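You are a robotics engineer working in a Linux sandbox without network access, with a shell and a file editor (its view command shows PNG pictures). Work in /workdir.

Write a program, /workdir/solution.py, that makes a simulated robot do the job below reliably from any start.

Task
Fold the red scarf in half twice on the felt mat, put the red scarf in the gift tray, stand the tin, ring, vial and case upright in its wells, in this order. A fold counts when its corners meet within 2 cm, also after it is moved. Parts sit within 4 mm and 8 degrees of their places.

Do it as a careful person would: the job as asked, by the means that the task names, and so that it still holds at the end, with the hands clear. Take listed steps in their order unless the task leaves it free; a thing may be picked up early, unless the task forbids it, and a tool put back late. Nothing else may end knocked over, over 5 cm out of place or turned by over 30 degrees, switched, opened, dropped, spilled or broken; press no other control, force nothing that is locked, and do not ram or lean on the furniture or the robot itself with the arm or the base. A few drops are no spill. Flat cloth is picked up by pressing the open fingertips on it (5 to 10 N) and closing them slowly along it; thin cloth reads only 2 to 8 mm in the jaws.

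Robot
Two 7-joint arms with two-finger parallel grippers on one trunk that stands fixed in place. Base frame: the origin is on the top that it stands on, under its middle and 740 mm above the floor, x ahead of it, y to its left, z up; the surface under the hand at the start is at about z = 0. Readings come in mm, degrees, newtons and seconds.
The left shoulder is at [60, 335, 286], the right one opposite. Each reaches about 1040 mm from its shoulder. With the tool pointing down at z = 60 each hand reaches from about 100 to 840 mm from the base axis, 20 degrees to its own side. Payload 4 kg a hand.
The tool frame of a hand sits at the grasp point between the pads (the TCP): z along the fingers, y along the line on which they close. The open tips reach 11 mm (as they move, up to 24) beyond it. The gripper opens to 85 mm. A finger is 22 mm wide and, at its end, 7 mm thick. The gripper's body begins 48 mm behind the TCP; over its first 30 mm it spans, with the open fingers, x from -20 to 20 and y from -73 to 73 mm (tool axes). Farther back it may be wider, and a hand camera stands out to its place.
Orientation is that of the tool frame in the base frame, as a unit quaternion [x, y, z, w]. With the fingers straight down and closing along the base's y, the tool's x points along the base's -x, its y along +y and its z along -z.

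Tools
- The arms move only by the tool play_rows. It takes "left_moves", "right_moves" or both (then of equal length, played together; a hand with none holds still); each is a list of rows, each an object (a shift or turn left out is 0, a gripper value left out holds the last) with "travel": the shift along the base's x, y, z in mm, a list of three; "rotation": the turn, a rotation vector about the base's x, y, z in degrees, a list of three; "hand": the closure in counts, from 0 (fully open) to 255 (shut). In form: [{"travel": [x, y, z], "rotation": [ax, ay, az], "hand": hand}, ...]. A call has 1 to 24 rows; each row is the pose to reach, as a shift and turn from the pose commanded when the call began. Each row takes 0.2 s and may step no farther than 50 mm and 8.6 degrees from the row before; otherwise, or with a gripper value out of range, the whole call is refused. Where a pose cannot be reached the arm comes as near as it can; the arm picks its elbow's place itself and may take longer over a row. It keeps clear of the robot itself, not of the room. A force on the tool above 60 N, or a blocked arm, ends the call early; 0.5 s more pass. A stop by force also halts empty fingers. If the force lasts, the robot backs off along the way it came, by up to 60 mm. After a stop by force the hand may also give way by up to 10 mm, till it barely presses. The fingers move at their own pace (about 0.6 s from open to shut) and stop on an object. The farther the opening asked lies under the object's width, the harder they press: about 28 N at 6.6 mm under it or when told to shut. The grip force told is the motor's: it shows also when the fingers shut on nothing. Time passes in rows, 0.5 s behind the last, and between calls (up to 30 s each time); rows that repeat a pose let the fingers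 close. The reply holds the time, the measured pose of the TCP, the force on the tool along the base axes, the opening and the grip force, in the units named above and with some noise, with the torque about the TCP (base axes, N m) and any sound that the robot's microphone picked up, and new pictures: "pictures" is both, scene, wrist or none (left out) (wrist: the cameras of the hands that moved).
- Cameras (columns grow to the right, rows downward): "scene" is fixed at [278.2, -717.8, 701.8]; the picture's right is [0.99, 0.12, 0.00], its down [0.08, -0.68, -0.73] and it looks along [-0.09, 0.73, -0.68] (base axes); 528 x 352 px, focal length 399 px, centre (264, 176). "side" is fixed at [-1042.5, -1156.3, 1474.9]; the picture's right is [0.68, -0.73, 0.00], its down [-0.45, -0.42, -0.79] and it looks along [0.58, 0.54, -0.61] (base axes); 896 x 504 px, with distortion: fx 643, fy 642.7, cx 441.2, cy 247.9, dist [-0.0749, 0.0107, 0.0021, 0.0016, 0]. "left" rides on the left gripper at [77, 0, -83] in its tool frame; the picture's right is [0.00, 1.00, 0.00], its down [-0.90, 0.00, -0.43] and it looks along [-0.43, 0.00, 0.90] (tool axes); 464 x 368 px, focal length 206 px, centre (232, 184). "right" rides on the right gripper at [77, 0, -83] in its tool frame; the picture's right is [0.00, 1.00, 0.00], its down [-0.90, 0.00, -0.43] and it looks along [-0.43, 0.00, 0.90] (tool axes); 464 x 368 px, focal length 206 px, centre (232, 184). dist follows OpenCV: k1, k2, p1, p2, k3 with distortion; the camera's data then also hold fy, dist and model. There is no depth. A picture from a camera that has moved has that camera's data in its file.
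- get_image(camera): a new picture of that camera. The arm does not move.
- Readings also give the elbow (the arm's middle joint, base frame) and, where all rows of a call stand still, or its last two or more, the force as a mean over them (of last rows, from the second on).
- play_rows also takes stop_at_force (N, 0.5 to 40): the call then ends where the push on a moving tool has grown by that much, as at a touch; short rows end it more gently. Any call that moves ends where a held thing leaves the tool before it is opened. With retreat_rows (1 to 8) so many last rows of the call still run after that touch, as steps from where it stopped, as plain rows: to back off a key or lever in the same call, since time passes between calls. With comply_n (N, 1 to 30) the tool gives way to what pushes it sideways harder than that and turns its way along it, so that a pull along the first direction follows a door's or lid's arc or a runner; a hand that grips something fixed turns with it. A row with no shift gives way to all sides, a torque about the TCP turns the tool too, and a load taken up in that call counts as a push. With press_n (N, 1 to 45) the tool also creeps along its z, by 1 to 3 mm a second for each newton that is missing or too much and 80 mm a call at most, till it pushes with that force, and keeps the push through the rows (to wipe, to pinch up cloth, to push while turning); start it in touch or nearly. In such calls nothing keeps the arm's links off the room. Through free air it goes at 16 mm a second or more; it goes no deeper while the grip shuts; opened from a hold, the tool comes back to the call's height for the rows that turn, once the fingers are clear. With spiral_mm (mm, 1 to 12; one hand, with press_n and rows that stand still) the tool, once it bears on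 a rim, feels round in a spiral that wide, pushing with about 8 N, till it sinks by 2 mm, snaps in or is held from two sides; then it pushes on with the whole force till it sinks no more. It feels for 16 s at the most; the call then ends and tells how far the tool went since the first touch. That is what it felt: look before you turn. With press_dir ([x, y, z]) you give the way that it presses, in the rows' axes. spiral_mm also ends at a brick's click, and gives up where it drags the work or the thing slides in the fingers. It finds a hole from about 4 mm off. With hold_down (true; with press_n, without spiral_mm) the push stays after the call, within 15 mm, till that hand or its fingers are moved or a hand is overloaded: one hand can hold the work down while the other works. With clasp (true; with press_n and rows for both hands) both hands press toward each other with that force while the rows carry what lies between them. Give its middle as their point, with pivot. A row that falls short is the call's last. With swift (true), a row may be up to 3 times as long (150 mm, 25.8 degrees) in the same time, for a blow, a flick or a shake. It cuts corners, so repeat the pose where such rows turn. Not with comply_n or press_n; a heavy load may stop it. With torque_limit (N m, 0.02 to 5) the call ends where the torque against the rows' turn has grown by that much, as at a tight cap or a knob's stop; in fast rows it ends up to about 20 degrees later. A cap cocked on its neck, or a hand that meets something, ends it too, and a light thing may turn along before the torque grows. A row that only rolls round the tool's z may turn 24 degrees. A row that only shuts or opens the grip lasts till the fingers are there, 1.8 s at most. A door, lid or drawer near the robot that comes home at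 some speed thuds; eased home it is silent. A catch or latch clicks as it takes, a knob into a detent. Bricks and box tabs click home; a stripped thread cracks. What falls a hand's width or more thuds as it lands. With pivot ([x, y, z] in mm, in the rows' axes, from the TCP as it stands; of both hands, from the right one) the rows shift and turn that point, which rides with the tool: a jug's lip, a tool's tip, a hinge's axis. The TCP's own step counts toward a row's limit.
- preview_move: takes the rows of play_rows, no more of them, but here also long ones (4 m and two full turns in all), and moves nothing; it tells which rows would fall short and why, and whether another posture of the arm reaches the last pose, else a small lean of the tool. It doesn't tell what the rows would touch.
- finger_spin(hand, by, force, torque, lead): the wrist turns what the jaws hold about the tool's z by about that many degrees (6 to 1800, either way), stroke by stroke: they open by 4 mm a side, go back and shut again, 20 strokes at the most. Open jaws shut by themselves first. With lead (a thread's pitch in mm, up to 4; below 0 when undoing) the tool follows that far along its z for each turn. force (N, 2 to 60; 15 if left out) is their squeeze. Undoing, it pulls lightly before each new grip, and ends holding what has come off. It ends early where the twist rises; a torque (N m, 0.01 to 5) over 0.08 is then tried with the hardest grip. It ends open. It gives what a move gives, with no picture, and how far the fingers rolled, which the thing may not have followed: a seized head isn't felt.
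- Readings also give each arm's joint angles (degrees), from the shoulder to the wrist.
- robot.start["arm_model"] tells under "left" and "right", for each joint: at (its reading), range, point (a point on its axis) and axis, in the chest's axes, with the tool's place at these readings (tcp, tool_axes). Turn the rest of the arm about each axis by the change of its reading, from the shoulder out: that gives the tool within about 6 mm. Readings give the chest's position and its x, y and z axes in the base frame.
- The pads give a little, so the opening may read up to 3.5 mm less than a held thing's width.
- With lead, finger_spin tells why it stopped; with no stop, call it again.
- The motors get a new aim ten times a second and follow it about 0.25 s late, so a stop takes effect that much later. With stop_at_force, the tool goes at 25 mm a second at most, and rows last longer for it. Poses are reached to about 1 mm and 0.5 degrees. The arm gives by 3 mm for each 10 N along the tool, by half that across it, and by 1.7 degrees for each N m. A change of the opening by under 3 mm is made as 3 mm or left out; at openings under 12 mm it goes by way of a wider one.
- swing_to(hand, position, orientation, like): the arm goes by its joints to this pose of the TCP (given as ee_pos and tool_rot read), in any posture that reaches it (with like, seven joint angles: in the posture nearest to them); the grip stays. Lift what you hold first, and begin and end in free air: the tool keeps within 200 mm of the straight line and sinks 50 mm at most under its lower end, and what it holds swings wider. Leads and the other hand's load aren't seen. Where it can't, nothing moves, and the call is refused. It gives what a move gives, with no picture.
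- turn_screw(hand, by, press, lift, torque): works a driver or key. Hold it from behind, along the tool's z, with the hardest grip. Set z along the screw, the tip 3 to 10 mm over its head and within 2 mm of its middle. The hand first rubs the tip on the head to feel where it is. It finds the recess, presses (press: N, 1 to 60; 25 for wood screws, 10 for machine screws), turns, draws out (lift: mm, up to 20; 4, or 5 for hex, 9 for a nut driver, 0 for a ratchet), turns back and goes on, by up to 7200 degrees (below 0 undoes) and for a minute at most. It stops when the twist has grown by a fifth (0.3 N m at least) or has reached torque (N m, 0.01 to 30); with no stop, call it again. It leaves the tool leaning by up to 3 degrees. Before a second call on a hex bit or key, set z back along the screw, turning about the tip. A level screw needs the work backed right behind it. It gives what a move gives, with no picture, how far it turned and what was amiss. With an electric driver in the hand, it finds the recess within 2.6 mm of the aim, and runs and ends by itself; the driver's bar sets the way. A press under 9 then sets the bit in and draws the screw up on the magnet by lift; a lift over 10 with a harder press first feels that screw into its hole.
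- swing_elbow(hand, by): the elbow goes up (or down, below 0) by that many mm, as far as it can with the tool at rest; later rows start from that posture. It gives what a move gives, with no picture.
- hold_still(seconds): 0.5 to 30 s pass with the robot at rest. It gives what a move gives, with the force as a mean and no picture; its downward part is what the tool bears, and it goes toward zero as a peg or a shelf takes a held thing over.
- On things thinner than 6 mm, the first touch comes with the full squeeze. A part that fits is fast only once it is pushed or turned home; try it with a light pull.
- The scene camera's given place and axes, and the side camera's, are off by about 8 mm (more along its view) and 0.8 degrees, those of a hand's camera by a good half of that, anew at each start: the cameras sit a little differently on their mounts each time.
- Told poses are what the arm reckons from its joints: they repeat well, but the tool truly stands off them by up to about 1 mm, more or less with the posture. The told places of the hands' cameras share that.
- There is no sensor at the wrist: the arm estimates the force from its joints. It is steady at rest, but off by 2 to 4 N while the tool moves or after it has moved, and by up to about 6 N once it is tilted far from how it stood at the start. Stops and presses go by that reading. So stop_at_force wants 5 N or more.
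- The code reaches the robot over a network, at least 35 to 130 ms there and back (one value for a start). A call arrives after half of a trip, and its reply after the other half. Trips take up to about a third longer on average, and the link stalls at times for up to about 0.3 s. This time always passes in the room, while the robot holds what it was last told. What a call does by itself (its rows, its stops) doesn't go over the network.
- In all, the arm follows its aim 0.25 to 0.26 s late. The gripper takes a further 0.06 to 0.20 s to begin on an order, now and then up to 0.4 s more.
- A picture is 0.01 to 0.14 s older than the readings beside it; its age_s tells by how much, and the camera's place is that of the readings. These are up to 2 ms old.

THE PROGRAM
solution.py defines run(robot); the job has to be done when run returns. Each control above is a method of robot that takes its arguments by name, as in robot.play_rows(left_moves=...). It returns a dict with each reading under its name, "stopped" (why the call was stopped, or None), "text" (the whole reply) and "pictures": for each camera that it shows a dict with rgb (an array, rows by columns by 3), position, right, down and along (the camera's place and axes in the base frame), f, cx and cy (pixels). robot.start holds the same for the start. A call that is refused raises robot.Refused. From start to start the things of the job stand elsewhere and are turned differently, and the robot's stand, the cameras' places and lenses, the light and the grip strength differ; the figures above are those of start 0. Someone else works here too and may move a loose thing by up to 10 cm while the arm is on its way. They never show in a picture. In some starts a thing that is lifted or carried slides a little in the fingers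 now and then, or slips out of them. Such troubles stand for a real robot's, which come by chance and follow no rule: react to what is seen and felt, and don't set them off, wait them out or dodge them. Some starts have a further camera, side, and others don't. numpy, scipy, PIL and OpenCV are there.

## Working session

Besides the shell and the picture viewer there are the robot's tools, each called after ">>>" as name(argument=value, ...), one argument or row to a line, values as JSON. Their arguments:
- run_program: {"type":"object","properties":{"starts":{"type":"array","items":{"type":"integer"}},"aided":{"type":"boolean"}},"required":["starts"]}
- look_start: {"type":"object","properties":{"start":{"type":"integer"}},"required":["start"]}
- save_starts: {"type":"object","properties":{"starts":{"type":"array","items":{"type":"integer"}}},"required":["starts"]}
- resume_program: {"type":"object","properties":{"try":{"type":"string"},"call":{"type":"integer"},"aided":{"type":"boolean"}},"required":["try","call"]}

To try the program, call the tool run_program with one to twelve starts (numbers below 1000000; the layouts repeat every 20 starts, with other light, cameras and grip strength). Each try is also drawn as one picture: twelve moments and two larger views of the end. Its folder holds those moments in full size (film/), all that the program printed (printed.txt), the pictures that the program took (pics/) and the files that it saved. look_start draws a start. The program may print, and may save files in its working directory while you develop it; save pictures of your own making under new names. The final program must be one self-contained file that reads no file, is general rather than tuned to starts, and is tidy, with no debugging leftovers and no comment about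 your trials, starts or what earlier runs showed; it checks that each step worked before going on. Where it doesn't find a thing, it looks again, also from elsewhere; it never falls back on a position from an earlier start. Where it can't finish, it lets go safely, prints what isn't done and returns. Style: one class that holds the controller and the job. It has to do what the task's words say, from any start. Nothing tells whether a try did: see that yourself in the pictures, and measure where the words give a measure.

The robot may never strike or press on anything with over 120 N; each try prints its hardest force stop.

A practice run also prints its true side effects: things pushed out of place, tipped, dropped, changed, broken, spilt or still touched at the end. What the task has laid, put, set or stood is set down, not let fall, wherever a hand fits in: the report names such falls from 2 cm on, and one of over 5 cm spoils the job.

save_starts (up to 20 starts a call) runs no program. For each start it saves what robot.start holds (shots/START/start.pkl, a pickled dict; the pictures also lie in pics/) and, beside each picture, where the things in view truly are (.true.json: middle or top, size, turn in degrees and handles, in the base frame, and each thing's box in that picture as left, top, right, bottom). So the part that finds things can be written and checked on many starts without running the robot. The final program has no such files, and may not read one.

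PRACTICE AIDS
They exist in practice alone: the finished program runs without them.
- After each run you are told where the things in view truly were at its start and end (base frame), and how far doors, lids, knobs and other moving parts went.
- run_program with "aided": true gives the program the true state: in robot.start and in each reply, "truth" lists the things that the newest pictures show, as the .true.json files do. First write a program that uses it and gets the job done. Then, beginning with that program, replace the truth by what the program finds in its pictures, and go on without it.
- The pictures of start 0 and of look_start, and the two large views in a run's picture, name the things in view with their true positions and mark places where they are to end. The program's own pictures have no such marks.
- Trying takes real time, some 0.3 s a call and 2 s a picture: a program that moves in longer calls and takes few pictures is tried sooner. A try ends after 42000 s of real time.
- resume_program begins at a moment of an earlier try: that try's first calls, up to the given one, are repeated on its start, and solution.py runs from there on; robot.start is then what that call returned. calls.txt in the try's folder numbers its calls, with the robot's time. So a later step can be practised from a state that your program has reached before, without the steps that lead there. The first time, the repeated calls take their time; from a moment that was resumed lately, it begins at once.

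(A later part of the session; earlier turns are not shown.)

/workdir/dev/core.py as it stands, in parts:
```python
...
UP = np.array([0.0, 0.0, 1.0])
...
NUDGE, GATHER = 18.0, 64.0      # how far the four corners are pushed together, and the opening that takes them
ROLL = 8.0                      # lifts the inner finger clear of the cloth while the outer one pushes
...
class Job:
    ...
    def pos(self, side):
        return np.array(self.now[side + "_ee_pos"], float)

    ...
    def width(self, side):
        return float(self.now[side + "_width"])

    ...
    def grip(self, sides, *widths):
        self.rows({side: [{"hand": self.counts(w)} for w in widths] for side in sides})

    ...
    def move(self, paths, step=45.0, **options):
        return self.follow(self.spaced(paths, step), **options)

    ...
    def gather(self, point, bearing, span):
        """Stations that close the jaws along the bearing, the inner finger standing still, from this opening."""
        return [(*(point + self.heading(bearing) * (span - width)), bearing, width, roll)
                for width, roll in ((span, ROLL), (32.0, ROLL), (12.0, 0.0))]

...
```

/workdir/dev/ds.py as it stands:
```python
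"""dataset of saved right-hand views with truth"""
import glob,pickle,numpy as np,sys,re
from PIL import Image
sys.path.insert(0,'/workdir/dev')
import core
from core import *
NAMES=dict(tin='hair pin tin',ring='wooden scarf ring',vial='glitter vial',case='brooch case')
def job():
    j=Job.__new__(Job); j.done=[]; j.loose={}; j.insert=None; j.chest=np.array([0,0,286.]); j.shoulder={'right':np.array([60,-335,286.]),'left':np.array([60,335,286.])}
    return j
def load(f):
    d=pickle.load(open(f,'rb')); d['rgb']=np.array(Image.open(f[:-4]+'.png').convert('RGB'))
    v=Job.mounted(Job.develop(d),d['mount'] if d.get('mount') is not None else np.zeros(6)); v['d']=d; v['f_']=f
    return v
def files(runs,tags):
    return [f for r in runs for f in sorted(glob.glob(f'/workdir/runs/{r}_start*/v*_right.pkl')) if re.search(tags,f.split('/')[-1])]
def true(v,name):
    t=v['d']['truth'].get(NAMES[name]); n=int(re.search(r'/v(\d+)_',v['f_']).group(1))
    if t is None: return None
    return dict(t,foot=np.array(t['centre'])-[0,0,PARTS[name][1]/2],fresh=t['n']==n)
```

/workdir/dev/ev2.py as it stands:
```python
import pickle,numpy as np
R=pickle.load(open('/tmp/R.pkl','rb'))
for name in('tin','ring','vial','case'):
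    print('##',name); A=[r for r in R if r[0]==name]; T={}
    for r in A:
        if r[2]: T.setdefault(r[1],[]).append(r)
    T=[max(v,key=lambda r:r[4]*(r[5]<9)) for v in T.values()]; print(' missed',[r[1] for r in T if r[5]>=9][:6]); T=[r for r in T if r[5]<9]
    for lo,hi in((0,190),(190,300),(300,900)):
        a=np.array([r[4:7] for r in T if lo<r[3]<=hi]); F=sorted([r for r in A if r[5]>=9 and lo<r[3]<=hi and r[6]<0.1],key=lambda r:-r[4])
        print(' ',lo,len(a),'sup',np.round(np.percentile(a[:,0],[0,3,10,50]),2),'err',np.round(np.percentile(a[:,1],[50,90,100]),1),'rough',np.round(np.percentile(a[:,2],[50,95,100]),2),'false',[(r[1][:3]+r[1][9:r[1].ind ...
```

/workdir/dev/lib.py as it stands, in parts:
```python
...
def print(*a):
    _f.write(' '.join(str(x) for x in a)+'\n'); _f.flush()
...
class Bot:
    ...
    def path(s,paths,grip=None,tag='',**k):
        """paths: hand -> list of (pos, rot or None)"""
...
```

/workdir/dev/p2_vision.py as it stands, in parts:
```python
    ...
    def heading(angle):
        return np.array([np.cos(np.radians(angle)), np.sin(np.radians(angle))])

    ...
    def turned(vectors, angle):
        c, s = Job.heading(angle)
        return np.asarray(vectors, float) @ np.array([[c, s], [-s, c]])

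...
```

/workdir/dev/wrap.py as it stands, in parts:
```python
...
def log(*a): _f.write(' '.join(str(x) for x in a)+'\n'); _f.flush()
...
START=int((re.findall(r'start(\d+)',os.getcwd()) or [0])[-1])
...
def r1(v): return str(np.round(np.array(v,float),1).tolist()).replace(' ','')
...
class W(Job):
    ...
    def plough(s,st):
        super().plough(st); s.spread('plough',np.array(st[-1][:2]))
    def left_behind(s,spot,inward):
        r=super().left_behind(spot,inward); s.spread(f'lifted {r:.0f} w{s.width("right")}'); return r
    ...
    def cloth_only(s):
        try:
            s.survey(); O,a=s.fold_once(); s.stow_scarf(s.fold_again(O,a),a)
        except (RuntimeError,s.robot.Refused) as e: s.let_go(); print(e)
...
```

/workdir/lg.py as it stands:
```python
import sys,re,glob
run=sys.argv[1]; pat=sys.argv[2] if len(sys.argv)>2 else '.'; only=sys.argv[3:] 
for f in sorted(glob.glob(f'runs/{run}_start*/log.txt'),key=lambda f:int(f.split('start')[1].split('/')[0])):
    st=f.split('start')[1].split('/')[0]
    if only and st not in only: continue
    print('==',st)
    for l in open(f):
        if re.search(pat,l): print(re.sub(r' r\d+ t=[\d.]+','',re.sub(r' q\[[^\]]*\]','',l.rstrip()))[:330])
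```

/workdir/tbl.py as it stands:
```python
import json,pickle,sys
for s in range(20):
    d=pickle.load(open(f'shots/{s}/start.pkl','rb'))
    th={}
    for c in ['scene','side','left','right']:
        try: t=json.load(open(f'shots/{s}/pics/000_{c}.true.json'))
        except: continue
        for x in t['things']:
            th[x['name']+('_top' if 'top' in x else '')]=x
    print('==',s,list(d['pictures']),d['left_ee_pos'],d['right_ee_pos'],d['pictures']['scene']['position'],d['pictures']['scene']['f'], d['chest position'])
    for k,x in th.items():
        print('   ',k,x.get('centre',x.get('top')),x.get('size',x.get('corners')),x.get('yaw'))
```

```bash
cd /workdir && python3 - <<'E'
import pickle,numpy as np
R=pickle.load(open('/tmp/R.pkl','rb'))
F=sorted([r for r in R if r[0]=='ring' and r[5]>=9 and r[4]>0.45],key=lambda r:-r[4])
print(len(F)); print(np.round(np.percentile([r[6] for r in F],[0,5,10,25,50]),3))
for r in [r for r in F if r[6]<0.075][:14]: print(r[1],round(r[3]),round(r[4],2),round(r[6],3),round(r[7]),round(r[8]),round(r[5]))
for r in R:
    if r[1] in('039_start5/v119_approach','039_start5/v184_approach') and r[4]>.7: print(r)
E
python3 tbl.py | cut -c1-220 | head -24
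```

```text
339
[0.022 0.034 0.043 0.063 0.104]
027_start737/v032_search 424 0.75 0.064 467 -221 359
039_start5/v078_search 413 0.67 0.047 463 -247 369
039_start2/v146_search 416 0.66 0.059 471 -423 331
039_start5/v173_search 413 0.66 0.065 465 -247 371
039_start17/v098_search 422 0.63 0.06 460 -222 353
027_start738/v046_search 413 0.63 0.055 422 -218 267
039_start5/v152_search 412 0.62 0.053 464 -247 370
027_start0/v085_approach 427 0.62 0.052 179 -509 200
039_start10/v078_search 415 0.61 0.064 454 -219 119
027_start730/v032_search 418 0.61 0.066 452 -215 120
039_start3/v078_search 415 0.6 0.059 461 -261 141
027_start730/v032_search 418 0.6 0.065 452 -215 120
039_start5/v108_search 413 0.59 0.057 460 -243 364
039_start8/v077_search 565 0.59 0.051 112 -219 27
('vial', '039_start5/v119_approach', np.False_, np.float64(596.6063967515126), 0.9740527419994276, np.float64(3.4511140662185165), np.float64(0.0840075571268946), np.float64(254.54916283630962), np.float64(-361.0437169045637), True)
('vial', '039_start5/v119_approach', np.False_, np.float64(677.3472399991476), 0.8202184083561104, np.float64(149.53637079887352), np.float64(0.06739352284425179), np.float64(407.5243317540405), np.float64(-362.89747337421176), True)
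('case', '039_start5/v119_approach', np.False_, np.float64(668.2710594889003), 0.9914959783000604, np.float64(6.709280538952893), np.float64(0.08284794201454163), np.float64(413.71193939123077), np.float64(-345.87073125743126), True)
('case', '039_start5/v119_approach', np.False_, np.float64(668.528812639221), 0.9939745739457153, np.float64(6.434001093054568), np.float64(0.08296745990567839), np.float64(413.9369880304314), np.float64(-346.02982621772895), True)
('case', '039_start5/v119_approach', np.False_, np.float64(668.63496268403), 0.9781859260584627, np.float64(6.7180919154193734), np.float64(0.08735034712339013), np.float64(413.0286359817523), np.float64(-346.9217584978433), True)
('vial', '039_start5/v184_approach', np.False_, np.float64(596.494798637193), 0.9297228954732418, np.float64(3.3612415290954623), np.float64(0.07286936217745482), np.float64(254.64177898569645), np.float64(-361.14246485884604), True)
('case', '039_start5/v184_approach', np.False_, np.float64(666.055116411411), 0.9739437029120468, np.float64(8.873493663652877), np.float64(0.1029436334039474), np.float64(412.03458357003643), np.float64(-344.50255843541004), True)
('case', '039_start5/v184_approach', np.False_, np.float64(665.9429444411859), 0.9606137788366705, np.float64(9.143137324196513), np.float64(0.0872175578456511), np.float64(411.46241742880596), np.float64(-344.8248855943518), True)
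('case', '039_start5/v184_approach', np.False_, np.float64(666.9063203691368), 0.9787416904809929, np.float64(7.974384194591732), np.float64(0.08510796500028261), np.float64(412.7419480053502), np.float64(-345.0575726090094), True)
== 0 ['scene', 'right', 'left', 'side'] [426.1, 172.0, 248.2] [410.8, -207.2, 336.5] [ 278.2 -717.8  701.8] 399.2 [-0.0, -0.1, 285.8]
    red scarf [400.0, 353.0, 3.0] [[220.0, 533.0, 3.0], [220.0, 173.0, 3.0], [580.0, 173.0, 3.0], [580.0, 533.0, 3.0]] None
    felt mat_top [460.0, 373.0, 3.0] [580.0, 540.0] 90.0
    gift tray_top [292.0, -37.0, 4.0] [214.0, 212.0] 90.0
    hair pin tin [81.0, -224.0, 13.0] [50.0, 50.0, 25.0] -163.0
    wooden scarf ring [187.0, -309.0, 13.0] [32.0, 32.0, 26.0] 4.0
    glitter vial [101.0, -143.0, 21.0] [23.0, 23.0, 42.0] -26.0
    brooch case [392.0, -306.0, 15.0] [44.0, 44.0, 29.0] -133.0
    small wicker basket [504.0, -78.0, 20.0] [320.0, 170.0, 40.0] -91.0
    gift tray [292.0, -77.0, 15.0] [300.0, 218.0, 30.0] -90.0
    bare hair stick [232.0, -446.0, 22.0] [13.0, 13.0, 179.0] -90.0
== 1 ['scene', 'right', 'left', 'side'] [450.3, 93.2, 244.2] [545.0, -363.7, 264.3] [ 407.1 -695.6  743.9] 416.0 [0.1, -0.0, 285.6]
    red scarf [400.0, 353.0, 3.0] [[220.0, 533.0, 3.0], [220.0, 173.0, 3.0], [580.0, 173.0, 3.0], [580.0, 533.0, 3.0]] None
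    felt mat_top [460.0, 373.0, 3.0] [580.0, 540.0] 90.0
    gift tray_top [292.0, -37.0, 4.0] [214.0, 212.0] 90.0
    hair pin tin [217.0, -318.0, 13.0] [50.0, 50.0, 25.0] 50.0
    wooden scarf ring [302.0, -301.0, 13.0] [32.0, 32.0, 26.0] -33.0
    glitter vial [503.0, -315.0, 21.0] [23.0, 23.0, 42.0] 85.0
    brooch case [396.0, -309.0, 15.0] [44.0, 44.0, 29.0] -169.0
    small wicker basket [566.0, -109.0, 20.0] [320.0, 170.0, 40.0] -74.0
    hair stick pattern card [619.0, -645.0, 133.0] [420.0, 193.0, 265.0] -90.0
    gift tray [292.0, -77.0, 15.0] [300.0, 218.0, 30.0] -90.0
    bare hair stick [232.0, -522.0, 22.0] [13.0, 13.0, 179.0] -90.0
    stick rest [210.0, -485.0, 11.0] [115.0, 85.0, 22.0] -90.0Exception ignored on flushing sys.stdout:
BrokenPipeError: [Errno 32] Broken pipe
```

```bash
cd /workdir
cat > dev/exp3.py <<'E'
from wrap import *
class Z(W):
    beta,off,pre=180.,12.,18.
    def flip_shift(s,far,near):
        log('R seen',r1(far),r1(near)); return np.array([0.,4.])
    def take_corners(s,corner,angle):
        b=s.beta+angle; h=s.heading(b); p=corner+s.turned([0,s.off],angle); inward=s.heading(135.+angle)
        stations=[(*(p+h*run),b,GATHER,ROLL) for run in (-8,s.pre)]+s.gather(p+h*s.pre,b,GATHER)
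        for _ in range(3):
            s.plough(stations); s.grip(['right'],0); spot=s.pos('right')
            lift=[spot+np.r_[inward*run,up] for run,up in ((3,15),(20,40),(55,55))]
            s.move({'right':lift},step=15.)
            if s.left_behind(spot,inward)>28 and s.width('right')>0.25: return
            s.move({'right':lift[::-1]+[spot+3*UP]},step=15.); s.grip(['right'],15,25)
            stations=s.gather(spot[:2]-8*h,b,44.)
        raise RuntimeError('not all layers')
    def leaning(s,side,pos,yaw,toward=None):
        f=sys._getframe(1)
        if f.f_code.co_name=='over' or (f.f_code.co_name=='<listcomp>' and f.f_back.f_code.co_name=='stow_scarf') or f.f_code.co_name=='stow_scarf': yaw+=s.beta-135
        return super().leaning(side,pos,yaw,toward)
E
cat > solution.py <<'E'
import sys; sys.path.insert(0,'/workdir/dev')
from exp3 import *
def run(robot):
    z=Z(robot); z.beta,z.off,z.pre=[(180.,12.,18.),(165.,6.,18.),(180.,18.,30.)][(START//20)%3]
    log('R var',z.beta,z.off,z.pre); z.cloth_only()
E
python3 -c "import ast;ast.parse(open('solution.py').read())"; python3 --version
```

```text
Python 3.13.15
```

>>> run_program(
  starts=[0,20,40,60,80,100,120,140,160,180,200,220],
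  aided=true,
)

```text
start 0: the program ran to its end; ended at 151 s after 66 calls; force stops 0; side effects: none; picture: runs/040_start0/film.png
truly, at the start (base frame, mm): red scarf middle [400.0, 353.0, 3.0], its own corners [[220.0, 533.0, 3.0], [220.0, 173.0, 3.0], [580.0, 173.0, 3.0], [580.0, 533.0, 3.0]], 100% lying open; felt mat top [460.0, 373.0, 3.0], turned 90.0 degrees; gift tray top [292.0, -37.0, 4.0], turned 90.0 degrees; hair pin tin middle [81.0, -224.0, 13.0], turned -163.0 degrees; wooden scarf ring middle [187.0, -309.0, 13.0], turned 4.0 degrees; glitter vial middle [101.0, -143.0, 21.0], turned -26.0 degrees; brooch case middle [392.0, -306.0, 15.0], turned -133.0 degrees; small wicker basket middle [504.0, -78.0, 20.0], turned -91.0 degrees; gift tray middle [292.0, -77.0, 15.0], turned -90.0 degrees; bare hair stick middle [232.0, -446.0, 22.0], turned -90.0 degrees
truly, at the end (base frame, mm): red scarf middle [303.0, -6.0, 16.0], its own corners [[337.0, -81.0, 4.0], [334.0, -78.0, 5.0], [334.0, -85.0, 6.0], [338.0, -87.0, 25.0]], 19% lying open; felt mat top [460.0, 373.0, 3.0], turned 90.0 degrees; gift tray top [292.0, -37.0, 4.0], turned 90.0 degrees; hair pin tin middle [81.0, -224.0, 13.0], turned -163.0 degrees; wooden scarf ring middle [187.0, -309.0, 13.0], turned 4.0 degrees; glitter vial middle [101.0, -143.0, 21.0], turned -26.0 degrees; brooch case middle [392.0, -306.0, 15.0], turned -133.0 degrees; gift tray middle [292.0, -77.0, 15.0], turned -90.0 degrees; small wicker basket middle [504.0, -78.0, 20.0], turned -91.0 degrees; folded teal t-shirt middle [345.0, 768.0, 31.0], turned -89.0 degrees; folded teal t-shirt middle [355.0, 772.0, 10.0], turned -91.0 degrees
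the scarf does not lie inside the tray's bay

start 20: the program ran to its end; ended at 187 s after 87 calls; force stops 0; side effects: none; picture: runs/040_start20/film.png
truly, at the start (base frame, mm): red scarf middle [400.0, 353.0, 3.0], its own corners [[220.0, 533.0, 3.0], [220.0, 173.0, 3.0], [580.0, 173.0, 3.0], [580.0, 533.0, 3.0]], 100% lying open; felt mat top [460.0, 373.0, 3.0], turned 90.0 degrees; gift tray top [292.0, -38.0, 4.0], turned 90.0 degrees; hair pin tin middle [81.0, -224.0, 13.0], turned -163.0 degrees; wooden scarf ring middle [187.0, -309.0, 13.0], turned 4.0 degrees; glitter vial middle [101.0, -143.0, 21.0], turned -26.0 degrees; brooch case middle [392.0, -306.0, 15.0], turned -133.0 degrees; small wicker basket middle [504.0, -79.0, 20.0], turned -91.0 degrees; gift tray middle [292.0, -78.0, 15.0], turned -90.0 degrees; hair stick pattern card middle [619.0, -645.0, 133.0], turned -90.0 degrees; bare hair stick middle [232.0, -447.0, 22.0], turned -90.0 degrees; bare hair stick middle [232.0, -485.0, 22.0], turned -90.0 degrees
truly, at the end (base frame, mm): red scarf middle [279.0, 59.0, 21.0], its own corners [[314.0, -77.0, 6.0], [319.0, 163.0, 13.0], [307.0, 185.0, 7.0], [199.0, 5.0, 8.0]], 25% lying open; felt mat top [460.0, 373.0, 3.0], turned 90.0 degrees; gift tray top [292.0, -38.0, 4.0], turned 90.0 degrees; hair pin tin middle [81.0, -224.0, 13.0], turned -163.0 degrees; wooden scarf ring middle [187.0, -309.0, 13.0], turned 4.0 degrees; glitter vial middle [101.0, -143.0, 21.0], turned -26.0 degrees; brooch case middle [392.0, -306.0, 15.0], turned -133.0 degrees; gift tray middle [292.0, -78.0, 15.0], turned -90.0 degrees; small wicker basket middle [504.0, -79.0, 20.0], turned -91.0 degrees; folded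 teal t-shirt middle [345.0, 768.0, 31.0], turned -89.0 degrees; folded teal t-shirt middle [355.0, 772.0, 10.0], turned -91.0 degrees
the scarf does not lie inside the tray's bay

start 40: the program ran to its end; ended at 176 s after 82 calls; force stops 0; side effects: none; picture: runs/040_start40/film.png
truly, at the start (base frame, mm): red scarf middle [400.0, 353.0, 3.0], its own corners [[220.0, 533.0, 3.0], [220.0, 173.0, 3.0], [580.0, 173.0, 3.0], [580.0, 533.0, 3.0]], 100% lying open; felt mat top [460.0, 373.0, 3.0], turned 90.0 degrees; gift tray top [292.0, -37.0, 4.0], turned 90.0 degrees; hair pin tin middle [81.0, -224.0, 13.0], turned -163.0 degrees; wooden scarf ring middle [187.0, -309.0, 13.0], turned 4.0 degrees; glitter vial middle [101.0, -143.0, 21.0], turned -26.0 degrees; brooch case middle [392.0, -306.0, 15.0], turned -133.0 degrees; small wicker basket middle [504.0, -78.0, 20.0], turned -91.0 degrees; gift tray middle [292.0, -77.0, 15.0], turned -90.0 degrees
truly, at the end (base frame, mm): red scarf middle [329.0, 225.0, 13.0], its own corners [[337.0, 147.0, 12.0], [335.0, 158.0, 7.0], [336.0, 150.0, 12.0], [336.0, 150.0, 12.0]], 17% lying open; felt mat top [460.0, 373.0, 3.0], turned 90.0 degrees; gift tray top [292.0, -37.0, 4.0], turned 90.0 degrees; hair pin tin middle [81.0, -224.0, 13.0], turned -163.0 degrees; wooden scarf ring middle [187.0, -309.0, 13.0], turned 4.0 degrees; glitter vial middle [101.0, -143.0, 21.0], turned -26.0 degrees; brooch case middle [392.0, -306.0, 15.0], turned -133.0 degrees; gift tray middle [292.0, -77.0, 15.0], turned -90.0 degrees; small wicker basket middle [504.0, -78.0, 20.0], turned -91.0 degrees; folded teal t-shirt middle [345.0, 768.0, 31.0], turned -89.0 degrees; folded teal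 t-shirt middle [355.0, 772.0, 10.0], turned -91.0 degrees
not all layers

start 60: the program ran to its end; ended at 182 s after 85 calls; force stops 0; side effects: none; picture: runs/040_start60/film.png
truly, at the start (base frame, mm): red scarf middle [400.0, 353.0, 3.0], its own corners [[220.0, 533.0, 3.0], [220.0, 173.0, 3.0], [580.0, 173.0, 3.0], [580.0, 533.0, 3.0]], 100% lying open; felt mat top [460.0, 373.0, 3.0], turned 90.0 degrees; gift tray top [292.0, -38.0, 4.0], turned 90.0 degrees; hair pin tin middle [81.0, -224.0, 13.0], turned -163.0 degrees; wooden scarf ring middle [187.0, -309.0, 13.0], turned 4.0 degrees; glitter vial middle [101.0, -143.0, 21.0], turned -26.0 degrees; brooch case middle [392.0, -306.0, 15.0], turned -133.0 degrees; small wicker basket middle [504.0, -79.0, 20.0], turned -91.0 degrees; gift tray middle [292.0, -78.0, 15.0], turned -90.0 degrees; hair stick pattern card middle [619.0, -645.0, 133.0], turned -90.0 degrees; bare hair stick middle [232.0, -447.0, 22.0], turned -90.0 degrees; bare hair stick middle [232.0, -485.0, 22.0], turned -90.0 degrees; stick rest middle [210.0, -485.0, 11.0], turned -90.0 degrees
truly, at the end (base frame, mm): red scarf middle [317.0, -13.0, 15.0], its own corners [[333.0, -73.0, 8.0], [336.0, -75.0, 7.0], [338.0, -87.0, 7.0], [333.0, -74.0, 11.0]], 16% lying open; felt mat top [460.0, 373.0, 3.0], turned 90.0 degrees; gift tray top [292.0, -38.0, 4.0], turned 90.0 degrees; hair pin tin middle [81.0, -224.0, 13.0], turned -163.0 degrees; wooden scarf ring middle [187.0, -309.0, 13.0], turned 4.0 degrees; glitter vial middle [101.0, -143.0, 21.0], turned -26.0 degrees; brooch case middle [392.0, -306.0, 15.0], turned -133.0 degrees; gift tray middle [292.0, -78.0, 15.0], turned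 -90.0 degrees; small wicker basket middle [504.0, -79.0, 20.0], turned -91.0 degrees; folded teal t-shirt middle [345.0, 768.0, 31.0], turned -89.0 degrees; folded teal t-shirt middle [355.0, 772.0, 10.0], turned -91.0 degrees

start 80: the program ran to its end; ended at 176 s after 81 calls; force stops 0; side effects: none; picture: runs/040_start80/film.png
truly, at the start (base frame, mm): red scarf middle [400.0, 353.0, 3.0], its own corners [[220.0, 533.0, 3.0], [220.0, 173.0, 3.0], [580.0, 173.0, 3.0], [580.0, 533.0, 3.0]], 100% lying open; felt mat top [460.0, 373.0, 3.0], turned 90.0 degrees; gift tray top [292.0, -37.0, 4.0], turned 90.0 degrees; hair pin tin middle [81.0, -224.0, 13.0], turned -163.0 degrees; wooden scarf ring middle [187.0, -309.0, 13.0], turned 4.0 degrees; glitter vial middle [101.0, -143.0, 21.0], turned -26.0 degrees; brooch case middle [392.0, -306.0, 15.0], turned -133.0 degrees; small wicker basket middle [504.0, -78.0, 20.0], turned -91.0 degrees; gift tray middle [292.0, -77.0, 15.0], turned -90.0 degrees; bare hair stick middle [232.0, -446.0, 22.0], turned -90.0 degrees
truly, at the end (base frame, mm): red scarf middle [352.0, 241.0, 10.0], its own corners [[361.0, 175.0, 6.0], [364.0, 178.0, 3.0], [361.0, 167.0, 4.0], [353.0, 163.0, 6.0]], 20% lying open; felt mat top [460.0, 373.0, 3.0], turned 90.0 degrees; gift tray top [292.0, -37.0, 4.0], turned 90.0 degrees; hair pin tin middle [81.0, -224.0, 13.0], turned -163.0 degrees; wooden scarf ring middle [187.0, -309.0, 13.0], turned 4.0 degrees; glitter vial middle [101.0, -143.0, 21.0], turned -26.0 degrees; brooch case middle [392.0, -306.0, 15.0], turned -133.0 degrees; gift tray middle [292.0, -77.0, 15.0], turned -90.0 degrees; small wicker basket middle [504.0, -78.0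, 20.0], turned -91.0 degrees; folded teal t-shirt middle [345.0, 768.0, 31.0], turned -89.0 degrees; folded teal t-shirt middle [355.0, 772.0, 10.0], turned -91.0 degrees
not all layers

start 100: the program ran to its end; ended at 107 s after 47 calls; force stops 0; side effects: none; picture: runs/040_start100/film.png
truly, at the start (base frame, mm): red scarf middle [400.0, 353.0, 3.0], its own corners [[220.0, 533.0, 3.0], [220.0, 173.0, 3.0], [580.0, 173.0, 3.0], [580.0, 533.0, 3.0]], 100% lying open; felt mat top [460.0, 373.0, 3.0], turned 90.0 degrees; gift tray top [292.0, -37.0, 4.0], turned 90.0 degrees; hair pin tin middle [81.0, -224.0, 13.0], turned -163.0 degrees; wooden scarf ring middle [187.0, -309.0, 13.0], turned 4.0 degrees; glitter vial middle [101.0, -143.0, 21.0], turned -26.0 degrees; brooch case middle [392.0, -306.0, 15.0], turned -133.0 degrees; small wicker basket middle [504.0, -78.0, 20.0], turned -91.0 degrees; gift tray middle [292.0, -77.0, 15.0], turned -90.0 degrees
truly, at the end (base frame, mm): red scarf middle [407.0, 255.0, 9.0], its own corners [[545.0, 245.0, 3.0], [468.0, 159.0, 3.0], [468.0, 147.0, 3.0], [544.0, 249.0, 3.0]], 30% lying open; felt mat top [460.0, 373.0, 3.0], turned 90.0 degrees; gift tray top [292.0, -37.0, 4.0], turned 90.0 degrees; hair pin tin middle [81.0, -224.0, 13.0], turned -163.0 degrees; wooden scarf ring middle [187.0, -309.0, 13.0], turned 4.0 degrees; glitter vial middle [101.0, -143.0, 21.0], turned -26.0 degrees; brooch case middle [392.0, -306.0, 15.0], turned -133.0 degrees; small wicker basket middle [504.0, -78.0, 20.0], turned -91.0 degrees; gift tray middle [292.0, -77.0, 15.0], turned -90.0 degrees; bare hair stick middle [232.0, -446.0, 22.0], turned -90.0 degrees
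the scarf slipped out of the fingers

start 120: the program ran to its end; ended at 175 s after 81 calls; force stops 0; side effects: none; picture: runs/040_start120/film.png
truly, at the start (base frame, mm): red scarf middle [400.0, 353.0, 3.0], its own corners [[220.0, 533.0, 3.0], [220.0, 173.0, 3.0], [580.0, 173.0, 3.0], [580.0, 533.0, 3.0]], 100% lying open; felt mat top [460.0, 373.0, 3.0], turned 90.0 degrees; gift tray top [292.0, -37.0, 4.0], turned 90.0 degrees; hair pin tin middle [81.0, -224.0, 13.0], turned -163.0 degrees; wooden scarf ring middle [187.0, -309.0, 13.0], turned 4.0 degrees; glitter vial middle [101.0, -143.0, 21.0], turned -26.0 degrees; brooch case middle [392.0, -306.0, 15.0], turned -133.0 degrees; small wicker basket middle [504.0, -78.0, 20.0], turned -91.0 degrees; gift tray middle [292.0, -77.0, 15.0], turned -90.0 degrees; bare hair stick middle [232.0, -446.0, 22.0], turned -90.0 degrees
truly, at the end (base frame, mm): red scarf middle [347.0, 217.0, 15.0], its own corners [[346.0, 154.0, 8.0], [338.0, 161.0, 6.0], [347.0, 148.0, 3.0], [339.0, 145.0, 7.0]], 17% lying open; felt mat top [460.0, 373.0, 3.0], turned 90.0 degrees; gift tray top [292.0, -37.0, 4.0], turned 90.0 degrees; hair pin tin middle [81.0, -224.0, 13.0], turned -163.0 degrees; wooden scarf ring middle [187.0, -309.0, 13.0], turned 4.0 degrees; glitter vial middle [101.0, -143.0, 21.0], turned -26.0 degrees; brooch case middle [392.0, -306.0, 15.0], turned -133.0 degrees; gift tray middle [292.0, -77.0, 15.0], turned -90.0 degrees; small wicker basket middle [504.0, -78.0, 20.0], turned -91.0 degrees; folded teal t-shirt middle [345.0, 768.0, 31.0], turned -89.0 degrees; folded teal t-shirt middle [355.0, 772.0, 10.0], turned -91.0 degrees
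not all layers

start 140: the program ran to its end; ended at 189 s after 87 calls; force stops 0; side effects: none; picture: runs/040_start140/film.png
truly, at the start (base frame, mm): red scarf middle [400.0, 353.0, 3.0], its own corners [[220.0, 533.0, 3.0], [220.0, 173.0, 3.0], [580.0, 173.0, 3.0], [580.0, 533.0, 3.0]], 100% lying open; felt mat top [460.0, 373.0, 3.0], turned 90.0 degrees; gift tray top [292.0, -37.0, 4.0], turned 90.0 degrees; hair pin tin middle [81.0, -224.0, 13.0], turned -163.0 degrees; wooden scarf ring middle [187.0, -309.0, 13.0], turned 4.0 degrees; glitter vial middle [101.0, -143.0, 21.0], turned -26.0 degrees; brooch case middle [392.0, -306.0, 15.0], turned -133.0 degrees; small wicker basket middle [504.0, -78.0, 20.0], turned -91.0 degrees; gift tray middle [292.0, -77.0, 15.0], turned -90.0 degrees; bare hair stick middle [232.0, -446.0, 22.0], turned -90.0 degrees
truly, at the end (base frame, mm): red scarf middle [273.0, 67.0, 25.0], its own corners [[340.0, -87.0, 6.0], [274.0, 158.0, 7.0], [285.0, 184.0, 8.0], [254.0, 9.0, 4.0]], 25% lying open; felt mat top [460.0, 373.0, 3.0], turned 90.0 degrees; gift tray top [292.0, -37.0, 4.0], turned 90.0 degrees; hair pin tin middle [81.0, -224.0, 13.0], turned -163.0 degrees; wooden scarf ring middle [187.0, -309.0, 13.0], turned 4.0 degrees; glitter vial middle [101.0, -143.0, 21.0], turned -26.0 degrees; brooch case middle [392.0, -306.0, 15.0], turned -133.0 degrees; gift tray middle [292.0, -77.0, 15.0], turned -90.0 degrees; small wicker basket middle [504.0, -78.0, 20.0], turned -91.0 degrees; folded teal t-shirt middle [345.0, 768.0, 31.0], turned -89.0 degrees; folded teal t-shirt middle [355.0, 772.0, 10.0], turned -91.0 degrees
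the scarf does not lie inside the tray's bay

start 160: the program ran to its end; ended at 155 s after 65 calls; force stops 0; side effects: none; picture: runs/040_start160/film.png
truly, at the start (base frame, mm): red scarf middle [400.0, 353.0, 3.0], its own corners [[220.0, 533.0, 3.0], [220.0, 173.0, 3.0], [580.0, 173.0, 3.0], [580.0, 533.0, 3.0]], 100% lying open; felt mat top [460.0, 373.0, 3.0], turned 90.0 degrees; gift tray top [292.0, -37.0, 4.0], turned 90.0 degrees; hair pin tin middle [81.0, -224.0, 13.0], turned -163.0 degrees; wooden scarf ring middle [187.0, -309.0, 13.0], turned 4.0 degrees; glitter vial middle [101.0, -143.0, 21.0], turned -26.0 degrees; brooch case middle [392.0, -306.0, 15.0], turned -133.0 degrees; small wicker basket middle [504.0, -78.0, 20.0], turned -91.0 degrees; gift tray middle [292.0, -77.0, 15.0], turned -90.0 degrees
truly, at the end (base frame, mm): red scarf middle [306.0, -9.0, 15.0], its own corners [[342.0, -87.0, 4.0], [338.0, -75.0, 5.0], [339.0, -90.0, 4.0], [343.0, -94.0, 17.0]], 19% lying open; felt mat top [460.0, 373.0, 3.0], turned 90.0 degrees; gift tray top [292.0, -37.0, 4.0], turned 90.0 degrees; hair pin tin middle [81.0, -224.0, 13.0], turned -163.0 degrees; wooden scarf ring middle [187.0, -309.0, 13.0], turned 4.0 degrees; glitter vial middle [101.0, -143.0, 21.0], turned -26.0 degrees; brooch case middle [392.0, -306.0, 15.0], turned -133.0 degrees; gift tray middle [292.0, -77.0, 15.0], turned -90.0 degrees; small wicker basket middle [504.0, -78.0, 20.0], turned -91.0 degrees; folded teal t-shirt middle [345.0, 768.0, 31.0], turned -89.0 degrees; folded teal t-shirt middle [355.0, 772.0, 10.0], turned -91.0 degrees

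start 180: the program ran to its end; ended at 152 s after 66 calls; force stops 0; side effects: none; picture: runs/040_start180/film.png
truly, at the start (base frame, mm): red scarf middle [400.0, 353.0, 3.0], its own corners [[220.0, 533.0, 3.0], [220.0, 173.0, 3.0], [580.0, 173.0, 3.0], [580.0, 533.0, 3.0]], 100% lying open; felt mat top [460.0, 373.0, 3.0], turned 90.0 degrees; gift tray top [292.0, -38.0, 4.0], turned 90.0 degrees; hair pin tin middle [81.0, -224.0, 13.0], turned -163.0 degrees; wooden scarf ring middle [187.0, -309.0, 13.0], turned 4.0 degrees; glitter vial middle [101.0, -143.0, 21.0], turned -26.0 degrees; brooch case middle [392.0, -306.0, 15.0], turned -133.0 degrees; small wicker basket middle [504.0, -79.0, 20.0], turned -91.0 degrees; gift tray middle [292.0, -78.0, 15.0], turned -90.0 degrees
truly, at the end (base frame, mm): red scarf middle [303.0, -2.0, 19.0], its own corners [[336.0, -71.0, 4.0], [331.0, -75.0, 6.0], [331.0, -84.0, 7.0], [336.0, -79.0, 7.0]], 20% lying open; felt mat top [460.0, 373.0, 3.0], turned 90.0 degrees; gift tray top [292.0, -38.0, 4.0], turned 90.0 degrees; hair pin tin middle [81.0, -224.0, 13.0], turned -163.0 degrees; wooden scarf ring middle [187.0, -309.0, 13.0], turned 4.0 degrees; glitter vial middle [101.0, -143.0, 21.0], turned -26.0 degrees; brooch case middle [392.0, -306.0, 15.0], turned -133.0 degrees; gift tray middle [292.0, -78.0, 15.0], turned -90.0 degrees; small wicker basket middle [504.0, -79.0, 20.0], turned -91.0 degrees; folded teal t-shirt middle [345.0, 768.0, 31.0], turned -89.0 degrees; folded teal t-shirt middle [355.0, 772.0, 10.0], turned -91.0 degrees
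the scarf does not lie inside the tray's bay

start 200: the program ran to its end; ended at 145 s after 65 calls; force stops 0; side effects: none; picture: runs/040_start200/film.png
truly, at the start (base frame, mm): red scarf middle [400.0, 353.0, 3.0], its own corners [[220.0, 533.0, 3.0], [220.0, 173.0, 3.0], [580.0, 173.0, 3.0], [580.0, 533.0, 3.0]], 100% lying open; felt mat top [460.0, 373.0, 3.0], turned 90.0 degrees; gift tray top [292.0, -37.0, 4.0], turned 90.0 degrees; hair pin tin middle [81.0, -224.0, 13.0], turned -163.0 degrees; wooden scarf ring middle [187.0, -309.0, 13.0], turned 4.0 degrees; glitter vial middle [101.0, -143.0, 21.0], turned -26.0 degrees; brooch case middle [392.0, -306.0, 15.0], turned -133.0 degrees; small wicker basket middle [504.0, -78.0, 20.0], turned -91.0 degrees; gift tray middle [292.0, -77.0, 15.0], turned -90.0 degrees
truly, at the end (base frame, mm): red scarf middle [304.0, -9.0, 15.0], its own corners [[342.0, -73.0, 4.0], [340.0, -78.0, 4.0], [339.0, -87.0, 4.0], [343.0, -70.0, 4.0]], 21% lying open; felt mat top [460.0, 373.0, 3.0], turned 90.0 degrees; gift tray top [292.0, -37.0, 4.0], turned 90.0 degrees; hair pin tin middle [81.0, -224.0, 13.0], turned -163.0 degrees; wooden scarf ring middle [187.0, -309.0, 13.0], turned 4.0 degrees; glitter vial middle [101.0, -143.0, 21.0], turned -26.0 degrees; brooch case middle [392.0, -306.0, 15.0], turned -133.0 degrees; gift tray middle [292.0, -77.0, 15.0], turned -90.0 degrees; small wicker basket middle [504.0, -78.0, 20.0], turned -91.0 degrees; folded teal t-shirt middle [345.0, 768.0, 31.0], turned -89.0 degrees; folded teal t-shirt middle [355.0, 772.0, 10.0], turned -91.0 degrees

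start 220: the program ran to its end; ended at 176 s after 81 calls; force stops 0; side effects: none; picture: runs/040_start220/film.png
truly, at the start (base frame, mm): red scarf middle [400.0, 353.0, 3.0], its own corners [[220.0, 533.0, 3.0], [220.0, 173.0, 3.0], [580.0, 173.0, 3.0], [580.0, 533.0, 3.0]], 100% lying open; felt mat top [460.0, 373.0, 3.0], turned 90.0 degrees; gift tray top [292.0, -37.0, 4.0], turned 90.0 degrees; hair pin tin middle [81.0, -224.0, 13.0], turned -163.0 degrees; wooden scarf ring middle [187.0, -309.0, 13.0], turned 4.0 degrees; glitter vial middle [101.0, -143.0, 21.0], turned -26.0 degrees; brooch case middle [392.0, -306.0, 15.0], turned -133.0 degrees; small wicker basket middle [504.0, -78.0, 20.0], turned -91.0 degrees; gift tray middle [292.0, -77.0, 15.0], turned -90.0 degrees
truly, at the end (base frame, mm): red scarf middle [334.0, 225.0, 11.0], its own corners [[348.0, 152.0, 4.0], [335.0, 155.0, 5.0], [336.0, 150.0, 5.0], [335.0, 152.0, 3.0]], 17% lying open; felt mat top [460.0, 373.0, 3.0], turned 90.0 degrees; gift tray top [292.0, -37.0, 4.0], turned 90.0 degrees; hair pin tin middle [81.0, -224.0, 13.0], turned -163.0 degrees; wooden scarf ring middle [187.0, -309.0, 13.0], turned 4.0 degrees; glitter vial middle [101.0, -143.0, 21.0], turned -26.0 degrees; brooch case middle [392.0, -306.0, 15.0], turned -133.0 degrees; gift tray middle [292.0, -77.0, 15.0], turned -90.0 degrees; small wicker basket middle [504.0, -78.0, 20.0], turned -91.0 degrees; folded teal t-shirt middle [345.0, 768.0, 31.0], turned -89.0 degrees; folded teal t-shirt middle [355.0, 772.0, 10.0], turned -91.0 degrees
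not all layers
```

```bash
cd /workdir && python3 lg.py 040 '^R (var|ridge|pinch|lay1|flip|plough|lifted|bay|tray|FAIL)' | cut -c1-110 | sed 's/ op 0.*//; s/^R //' | awk '/^ridge/{printf "%s ",$3; next}{print}'
```

```text
== 0
var 180.0 12.0 18.0
4.8 5.4 pinch [1.6, 1.6] g [27.5, 27.8]
lay1 [[158,180],[155,-180],[158,-184],[158,176]] d [0,4] [-3,4]
flip [[0,6],[-4,5],[-4,0],[-18,-1]] z [4,3,4,4] max 19 top 26
plough [[3,-4],[2,-3],[2,-7],[-3,-7]] z [3,3,4,29] max 27 top 48
lifted 36 w2.4 [[0,1],[0,3],[0,-2],[-1,-3]] z [49,49,50,71] max 23 top 79
bay [-90,100,-53,124]
tray [[1,2],[-2,5],[-2,-2],[2,-4]] z [4,5,6,25] max 22 top 54
FAIL RuntimeError: the scarf does not lie inside the tray's bay
== 20
var 165.0 6.0 18.0
6.2 4.9 pinch [1.6, 1.6] g [32.9, 32.6]
lay1 [[152,183],[157,-177],[154,-185],[154,175]] d [-2,8] [3,8]
flip [[0,4],[1,9],[-5,-1],[-5,9]] z [5,3,4,4] max 12 top 24
plough [[1,-1],[5,10],[0,-7],[2,2]] z [6,4,4,5] max 18 top 40
lifted 24 w2.4 [[0,-2],[2,9],[-2,-8],[0,1]] z [52,49,50,51] max 18 top 83
plough [[18,-18],[22,2],[18,-18],[18,-10]] z [4,3,3,5] max 20 top 34
lifted 28 w1.6 [[-36,21],[16,3],[10,-16],[8,-8]] z [46,3,3,6] max 73 top 61
plough [[10,-10],[30,-3],[21,-22],[18,-14]] z [4,3,3,5] max 21 top 41
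lifted 32 w1.6 [[-45,34],[26,-2],[16,-20],[4,-10]] z [41,3,3,5] max 90 top 63
bay [-98,52,-48,231]
tray [[29,-146],[34,94],[22,116],[-86,-64]] z [6,13,7,8] max 262 top 68
FAIL RuntimeError: the scarf does not lie inside the tray's bay
== 40
var 180.0 18.0 30.0
5.8 3.2 pinch [2.0, 4.8] g [6.1, 2.6]
lay1 [[151,187],[162,-173],[161,-178],[157,182]] d [-6,5] [1,5]
flip [[-4,0],[0,7],[-3,-1],[-9,1]] z [5,3,4,4] max 11 top 23
plough [[3,-16],[4,-9],[3,-16],[3,-16]] z [5,3,4,4] max 7 top 38
lifted 2 w2.0 [[-22,16],[24,-14],[22,-20],[-22,16]] z [52,7,12,50] max 71 top 79
plough [[1,-18],[1,-8],[0,-16],[1,-15]] z [14,5,11,13] max 13 top 48
lifted 1 w2.3 [[0,-3],[0,6],[0,-2],[0,-1]] z [59,52,56,57] max 11 top 85
plough [[1,-22],[0,-11],[-1,-18],[1,-17]] z [16,9,14,13] max 13 top 47
lifted 22 w2.9 [[0,-4],[0,6],[0,-1],[0,0]] z [61,56,59,61] max 11 top 93
tray [[2,-4],[-2,6],[0,-2],[0,-1]] z [10,7,12,11] max 11 top 47
FAIL RuntimeError: not all layers
== 60
var 180.0 12.0 18.0
6.2 3.6 pinch [1.6, 1.6] g [34.1, 32.3]
lay1 [[150,180],[144,-180],[152,-186],[160,174]] d [-10,6] [-8,6]
flip [[0,14],[-13,9],[-9,-1],[-3,14]] z [4,3,4,4] max 17 top 42
plough [[3,3],[4,4],[3,-11],[3,4]] z [4,3,4,3] max 15 top 43
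lifted 2 w2.1 [[-10,14],[32,-26],[-11,-2],[-11,14]] z [49,6,50,48] max 72 top 79
plough [[1,2],[2,-1],[2,-14],[1,1]] z [4,5,6,6] max 16 top 42
lifted 2 w2.3 [[0,5],[0,2],[0,-11],[0,4]] z [51,51,52,52] max 16 top 83
plough [[1,1],[1,-1],[0,-14],[1,1]] z [7,5,8,10] max 15 top 44
lifted 30 w3.1 [[0,4],[0,2],[0,-10],[0,4]] z [54,52,55,57] max 15 top 90
bay [-63,105,-57,112]
tray [[-2,4],[1,2],[3,-10],[-2,3]] z [8,7,7,11] max 15 top 43
== 80
var 165.0 6.0 18.0
6.2 3.8 pinch [1.5, 1.5] g [30.7, 31.2]
lay1 [[149,180],[145,-180],[155,-184],[159,176]] d [-10,4] [-10,4]
flip [[1,9],[-8,5],[-3,-1],[-14,0]] z [5,3,4,4] max 18 top 29
plough [[1,5],[0,0],[-1,-4],[-4,-12]] z [5,3,4,13] max 19 top 43
lifted 23 w2.8 [[2,8],[1,3],[0,-1],[-2,-9]] z [50,49,50,57] max 19 top 81
plough [[22,-7],[7,-3],[7,-11],[3,-17]] z [3,3,3,3] max 21 top 45
lifted 18 w0.8 [[-32,32],[12,-3],[14,-13],[6,-17]] z [34,3,3,5] max 72 top 63
plough [[12,-9],[17,-8],[11,-15],[5,-19]] z [4,3,4,4] max 16 top 40
lifted 10 w0.0 [[-6,4],[8,7],[4,-4],[-6,-8]] z [7,3,4,6] max 21 top 41
tray [[-4,4],[7,7],[4,-4],[-7,-8]] z [7,3,4,6] max 21 top 41
FAIL RuntimeError: not all layers
== 100
var 180.0 18.0 30.0
4.6 3.4 pinch [1.3, 3.5] g [25.7, 2.9]
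lay1 [[150,186],[147,-170],[158,-177],[155,181]] d [-5,5] [-11,7]
FAIL RuntimeError: the scarf slipped out of the fingers
== 120
var 180.0 12.0 18.0
5.8 4.8 pinch [1.5, 1.5] g [42.2, 41.5]
lay1 [[148,183],[148,-178],[159,-183],[159,177]] d [-11,6] [-11,5]
flip [[-2,8],[-9,8],[0,0],[-15,-1]] z [4,3,4,4] max 16 top 50
plough [[3,-2],[4,5],[3,-9],[3,-9]] z [4,4,7,12] max 16 top 50
lifted 4 w2.1 [[-10,10],[30,-20],[-10,4],[-10,4]] z [51,10,52,59] max 68 top 78
plough [[4,0],[0,6],[1,-8],[-1,-9]] z [3,4,4,7] max 15 top 50
lifted 3 w1.5 [[-5,11],[24,-17],[-9,3],[-10,3]] z [49,8,50,52] max 59 top 84
plough [[1,-1],[-1,7],[0,-9],[0,-10]] z [5,5,4,6] max 17 top 50
lifted 14 w2.7 [[0,2],[0,10],[0,-6],[0,-6]] z [51,51,51,52] max 17 top 88
tray [[5,4],[-6,9],[3,-5],[-3,-8]] z [5,6,3,7] max 17 top 49
FAIL RuntimeError: not all layers
== 140
var 165.0 6.0 18.0
6.5 5.8 pinch [2.1, 1.5] g [5.4, 27.7]
lay1 [[151,184],[158,-177],[158,-185],[162,176]] d [-11,8] [0,8]
flip [[-4,1],[1,8],[-2,-2],[-14,-1]] z [4,3,4,4] max 18 top 28
plough [[2,-4],[7,10],[2,-5],[-2,-14]] z [5,3,3,13] max 28 top 47
lifted 23 w2.4 [[-1,-1],[5,13],[-1,-2],[-3,-10]] z [52,49,50,57] max 26 top 89
plough [[17,-21],[11,5],[7,-13],[11,-9]] z [18,3,3,3] max 31 top 51
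lifted 26 w1.5 [[-24,19],[10,6],[6,-14],[8,-11]] z [59,5,6,3] max 71 top 62
plough [[6,-15],[30,-4],[23,-21],[24,-21]] z [4,5,4,4] max 26 top 49
lifted 30 w2.1 [[-48,30],[20,2],[14,-16],[14,-16]] z [54,5,4,4] max 92 top 78
bay [-116,81,-49,276]
tray [[52,-153],[-14,92],[-3,118],[-34,-57]] z [6,7,8,4] max 277 top 79
FAIL RuntimeError: the scarf does not lie inside the tray's bay
== 160
var 180.0 18.0 30.0
4.2 4.9 pinch [1.7, 1.7] g [43.7, 16.5]
lay1 [[155,180],[148,-180],[155,-184],[160,176]] d [-5,4] [-7,4]
flip [[0,9],[-10,10],[-7,1],[-22,-1]] z [4,3,4,4] max 24 top 42
plough [[3,-6],[2,0],[3,-12],[3,-15]] z [4,4,4,16] max 19 top 42
lifted 34 w3.3 [[0,2],[0,8],[0,-4],[0,-7]] z [49,49,49,61] max 19 top 79
bay [-82,99,-56,117]
tray [[2,0],[-2,12],[-2,-4],[2,-8]] z [4,5,4,17] max 23 top 47
== 180
var 180.0 12.0 18.0
7.6 3.2 pinch [6.1, 1.4] g [2.6, 22.1]
lay1 [[150,176],[143,-184],[155,-186],[162,174]] d [-12,2] [-12,2]
flip [[2,13],[-9,5],[-1,-1],[-8,5]] z [5,3,3,5] max 14 top 45
plough [[3,6],[3,-1],[3,-7],[1,-3]] z [5,4,4,11] max 13 top 47
lifted 35 w2.5 [[0,8],[0,0],[0,-6],[0,-2]] z [51,50,52,57] max 14 top 79
bay [-98,101,-46,135]
tray [[2,6],[-2,2],[-2,-7],[2,-2]] z [4,6,7,7] max 14 top 60
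FAIL RuntimeError: the scarf does not lie inside the tray's bay
== 200
var 165.0 6.0 18.0
6.9 5.3 pinch [1.7, 1.7] g [41.9, 43.0]
lay1 [[149,180],[148,-179],[151,-185],[152,175]] d [-3,5] [-3,6]
flip [[1,12],[-7,7],[-10,-1],[-4,14]] z [4,3,4,4] max 17 top 26
plough [[4,7],[1,-2],[-1,-10],[3,7]] z [3,3,3,3] max 18 top 38
lifted 33 w2.5 [[2,7],[0,-2],[-3,-11],[2,6]] z [50,50,50,50] max 19 top 79
bay [-90,98,-56,116]
tray [[1,4],[-1,-1],[-2,-10],[2,7]] z [4,4,4,4] max 17 top 46
== 220
var 180.0 18.0 30.0
5.2 3.1 pinch [1.6, 1.6] g [34.5, 34.3]
lay1 [[153,182],[154,-178],[158,-182],[158,178]] d [-5,4] [-4,4]
flip [[-2,2],[-3,5],[0,-1],[-9,1]] z [4,3,4,4] max 9 top 25
plough [[2,-13],[1,-9],[1,-15],[1,-15]] z [4,5,6,12] max 9 top 33
lifted 25 w3.6 [[0,0],[-1,5],[0,-2],[0,-2]] z [50,50,52,57] max 10 top 81
plough [[4,-17],[0,-11],[-1,-17],[1,-16]] z [3,4,6,5] max 7 top 42
lifted 2 w2.8 [[4,-2],[-2,4],[-2,-2],[0,-2]] z [46,50,51,51] max 9 top 80
plough [[9,-16],[1,-11],[2,-17],[2,-15]] z [3,5,4,3] max 10 top 38
lifted 22 w3.6 [[6,-1],[-3,3],[-2,-2],[-2,0]] z [46,54,51,51] max 13 top 89
tray [[9,0],[-4,3],[-3,-2],[-3,0]] z [4,4,4,3] max 13 top 35
FAIL RuntimeError: not all layers
```

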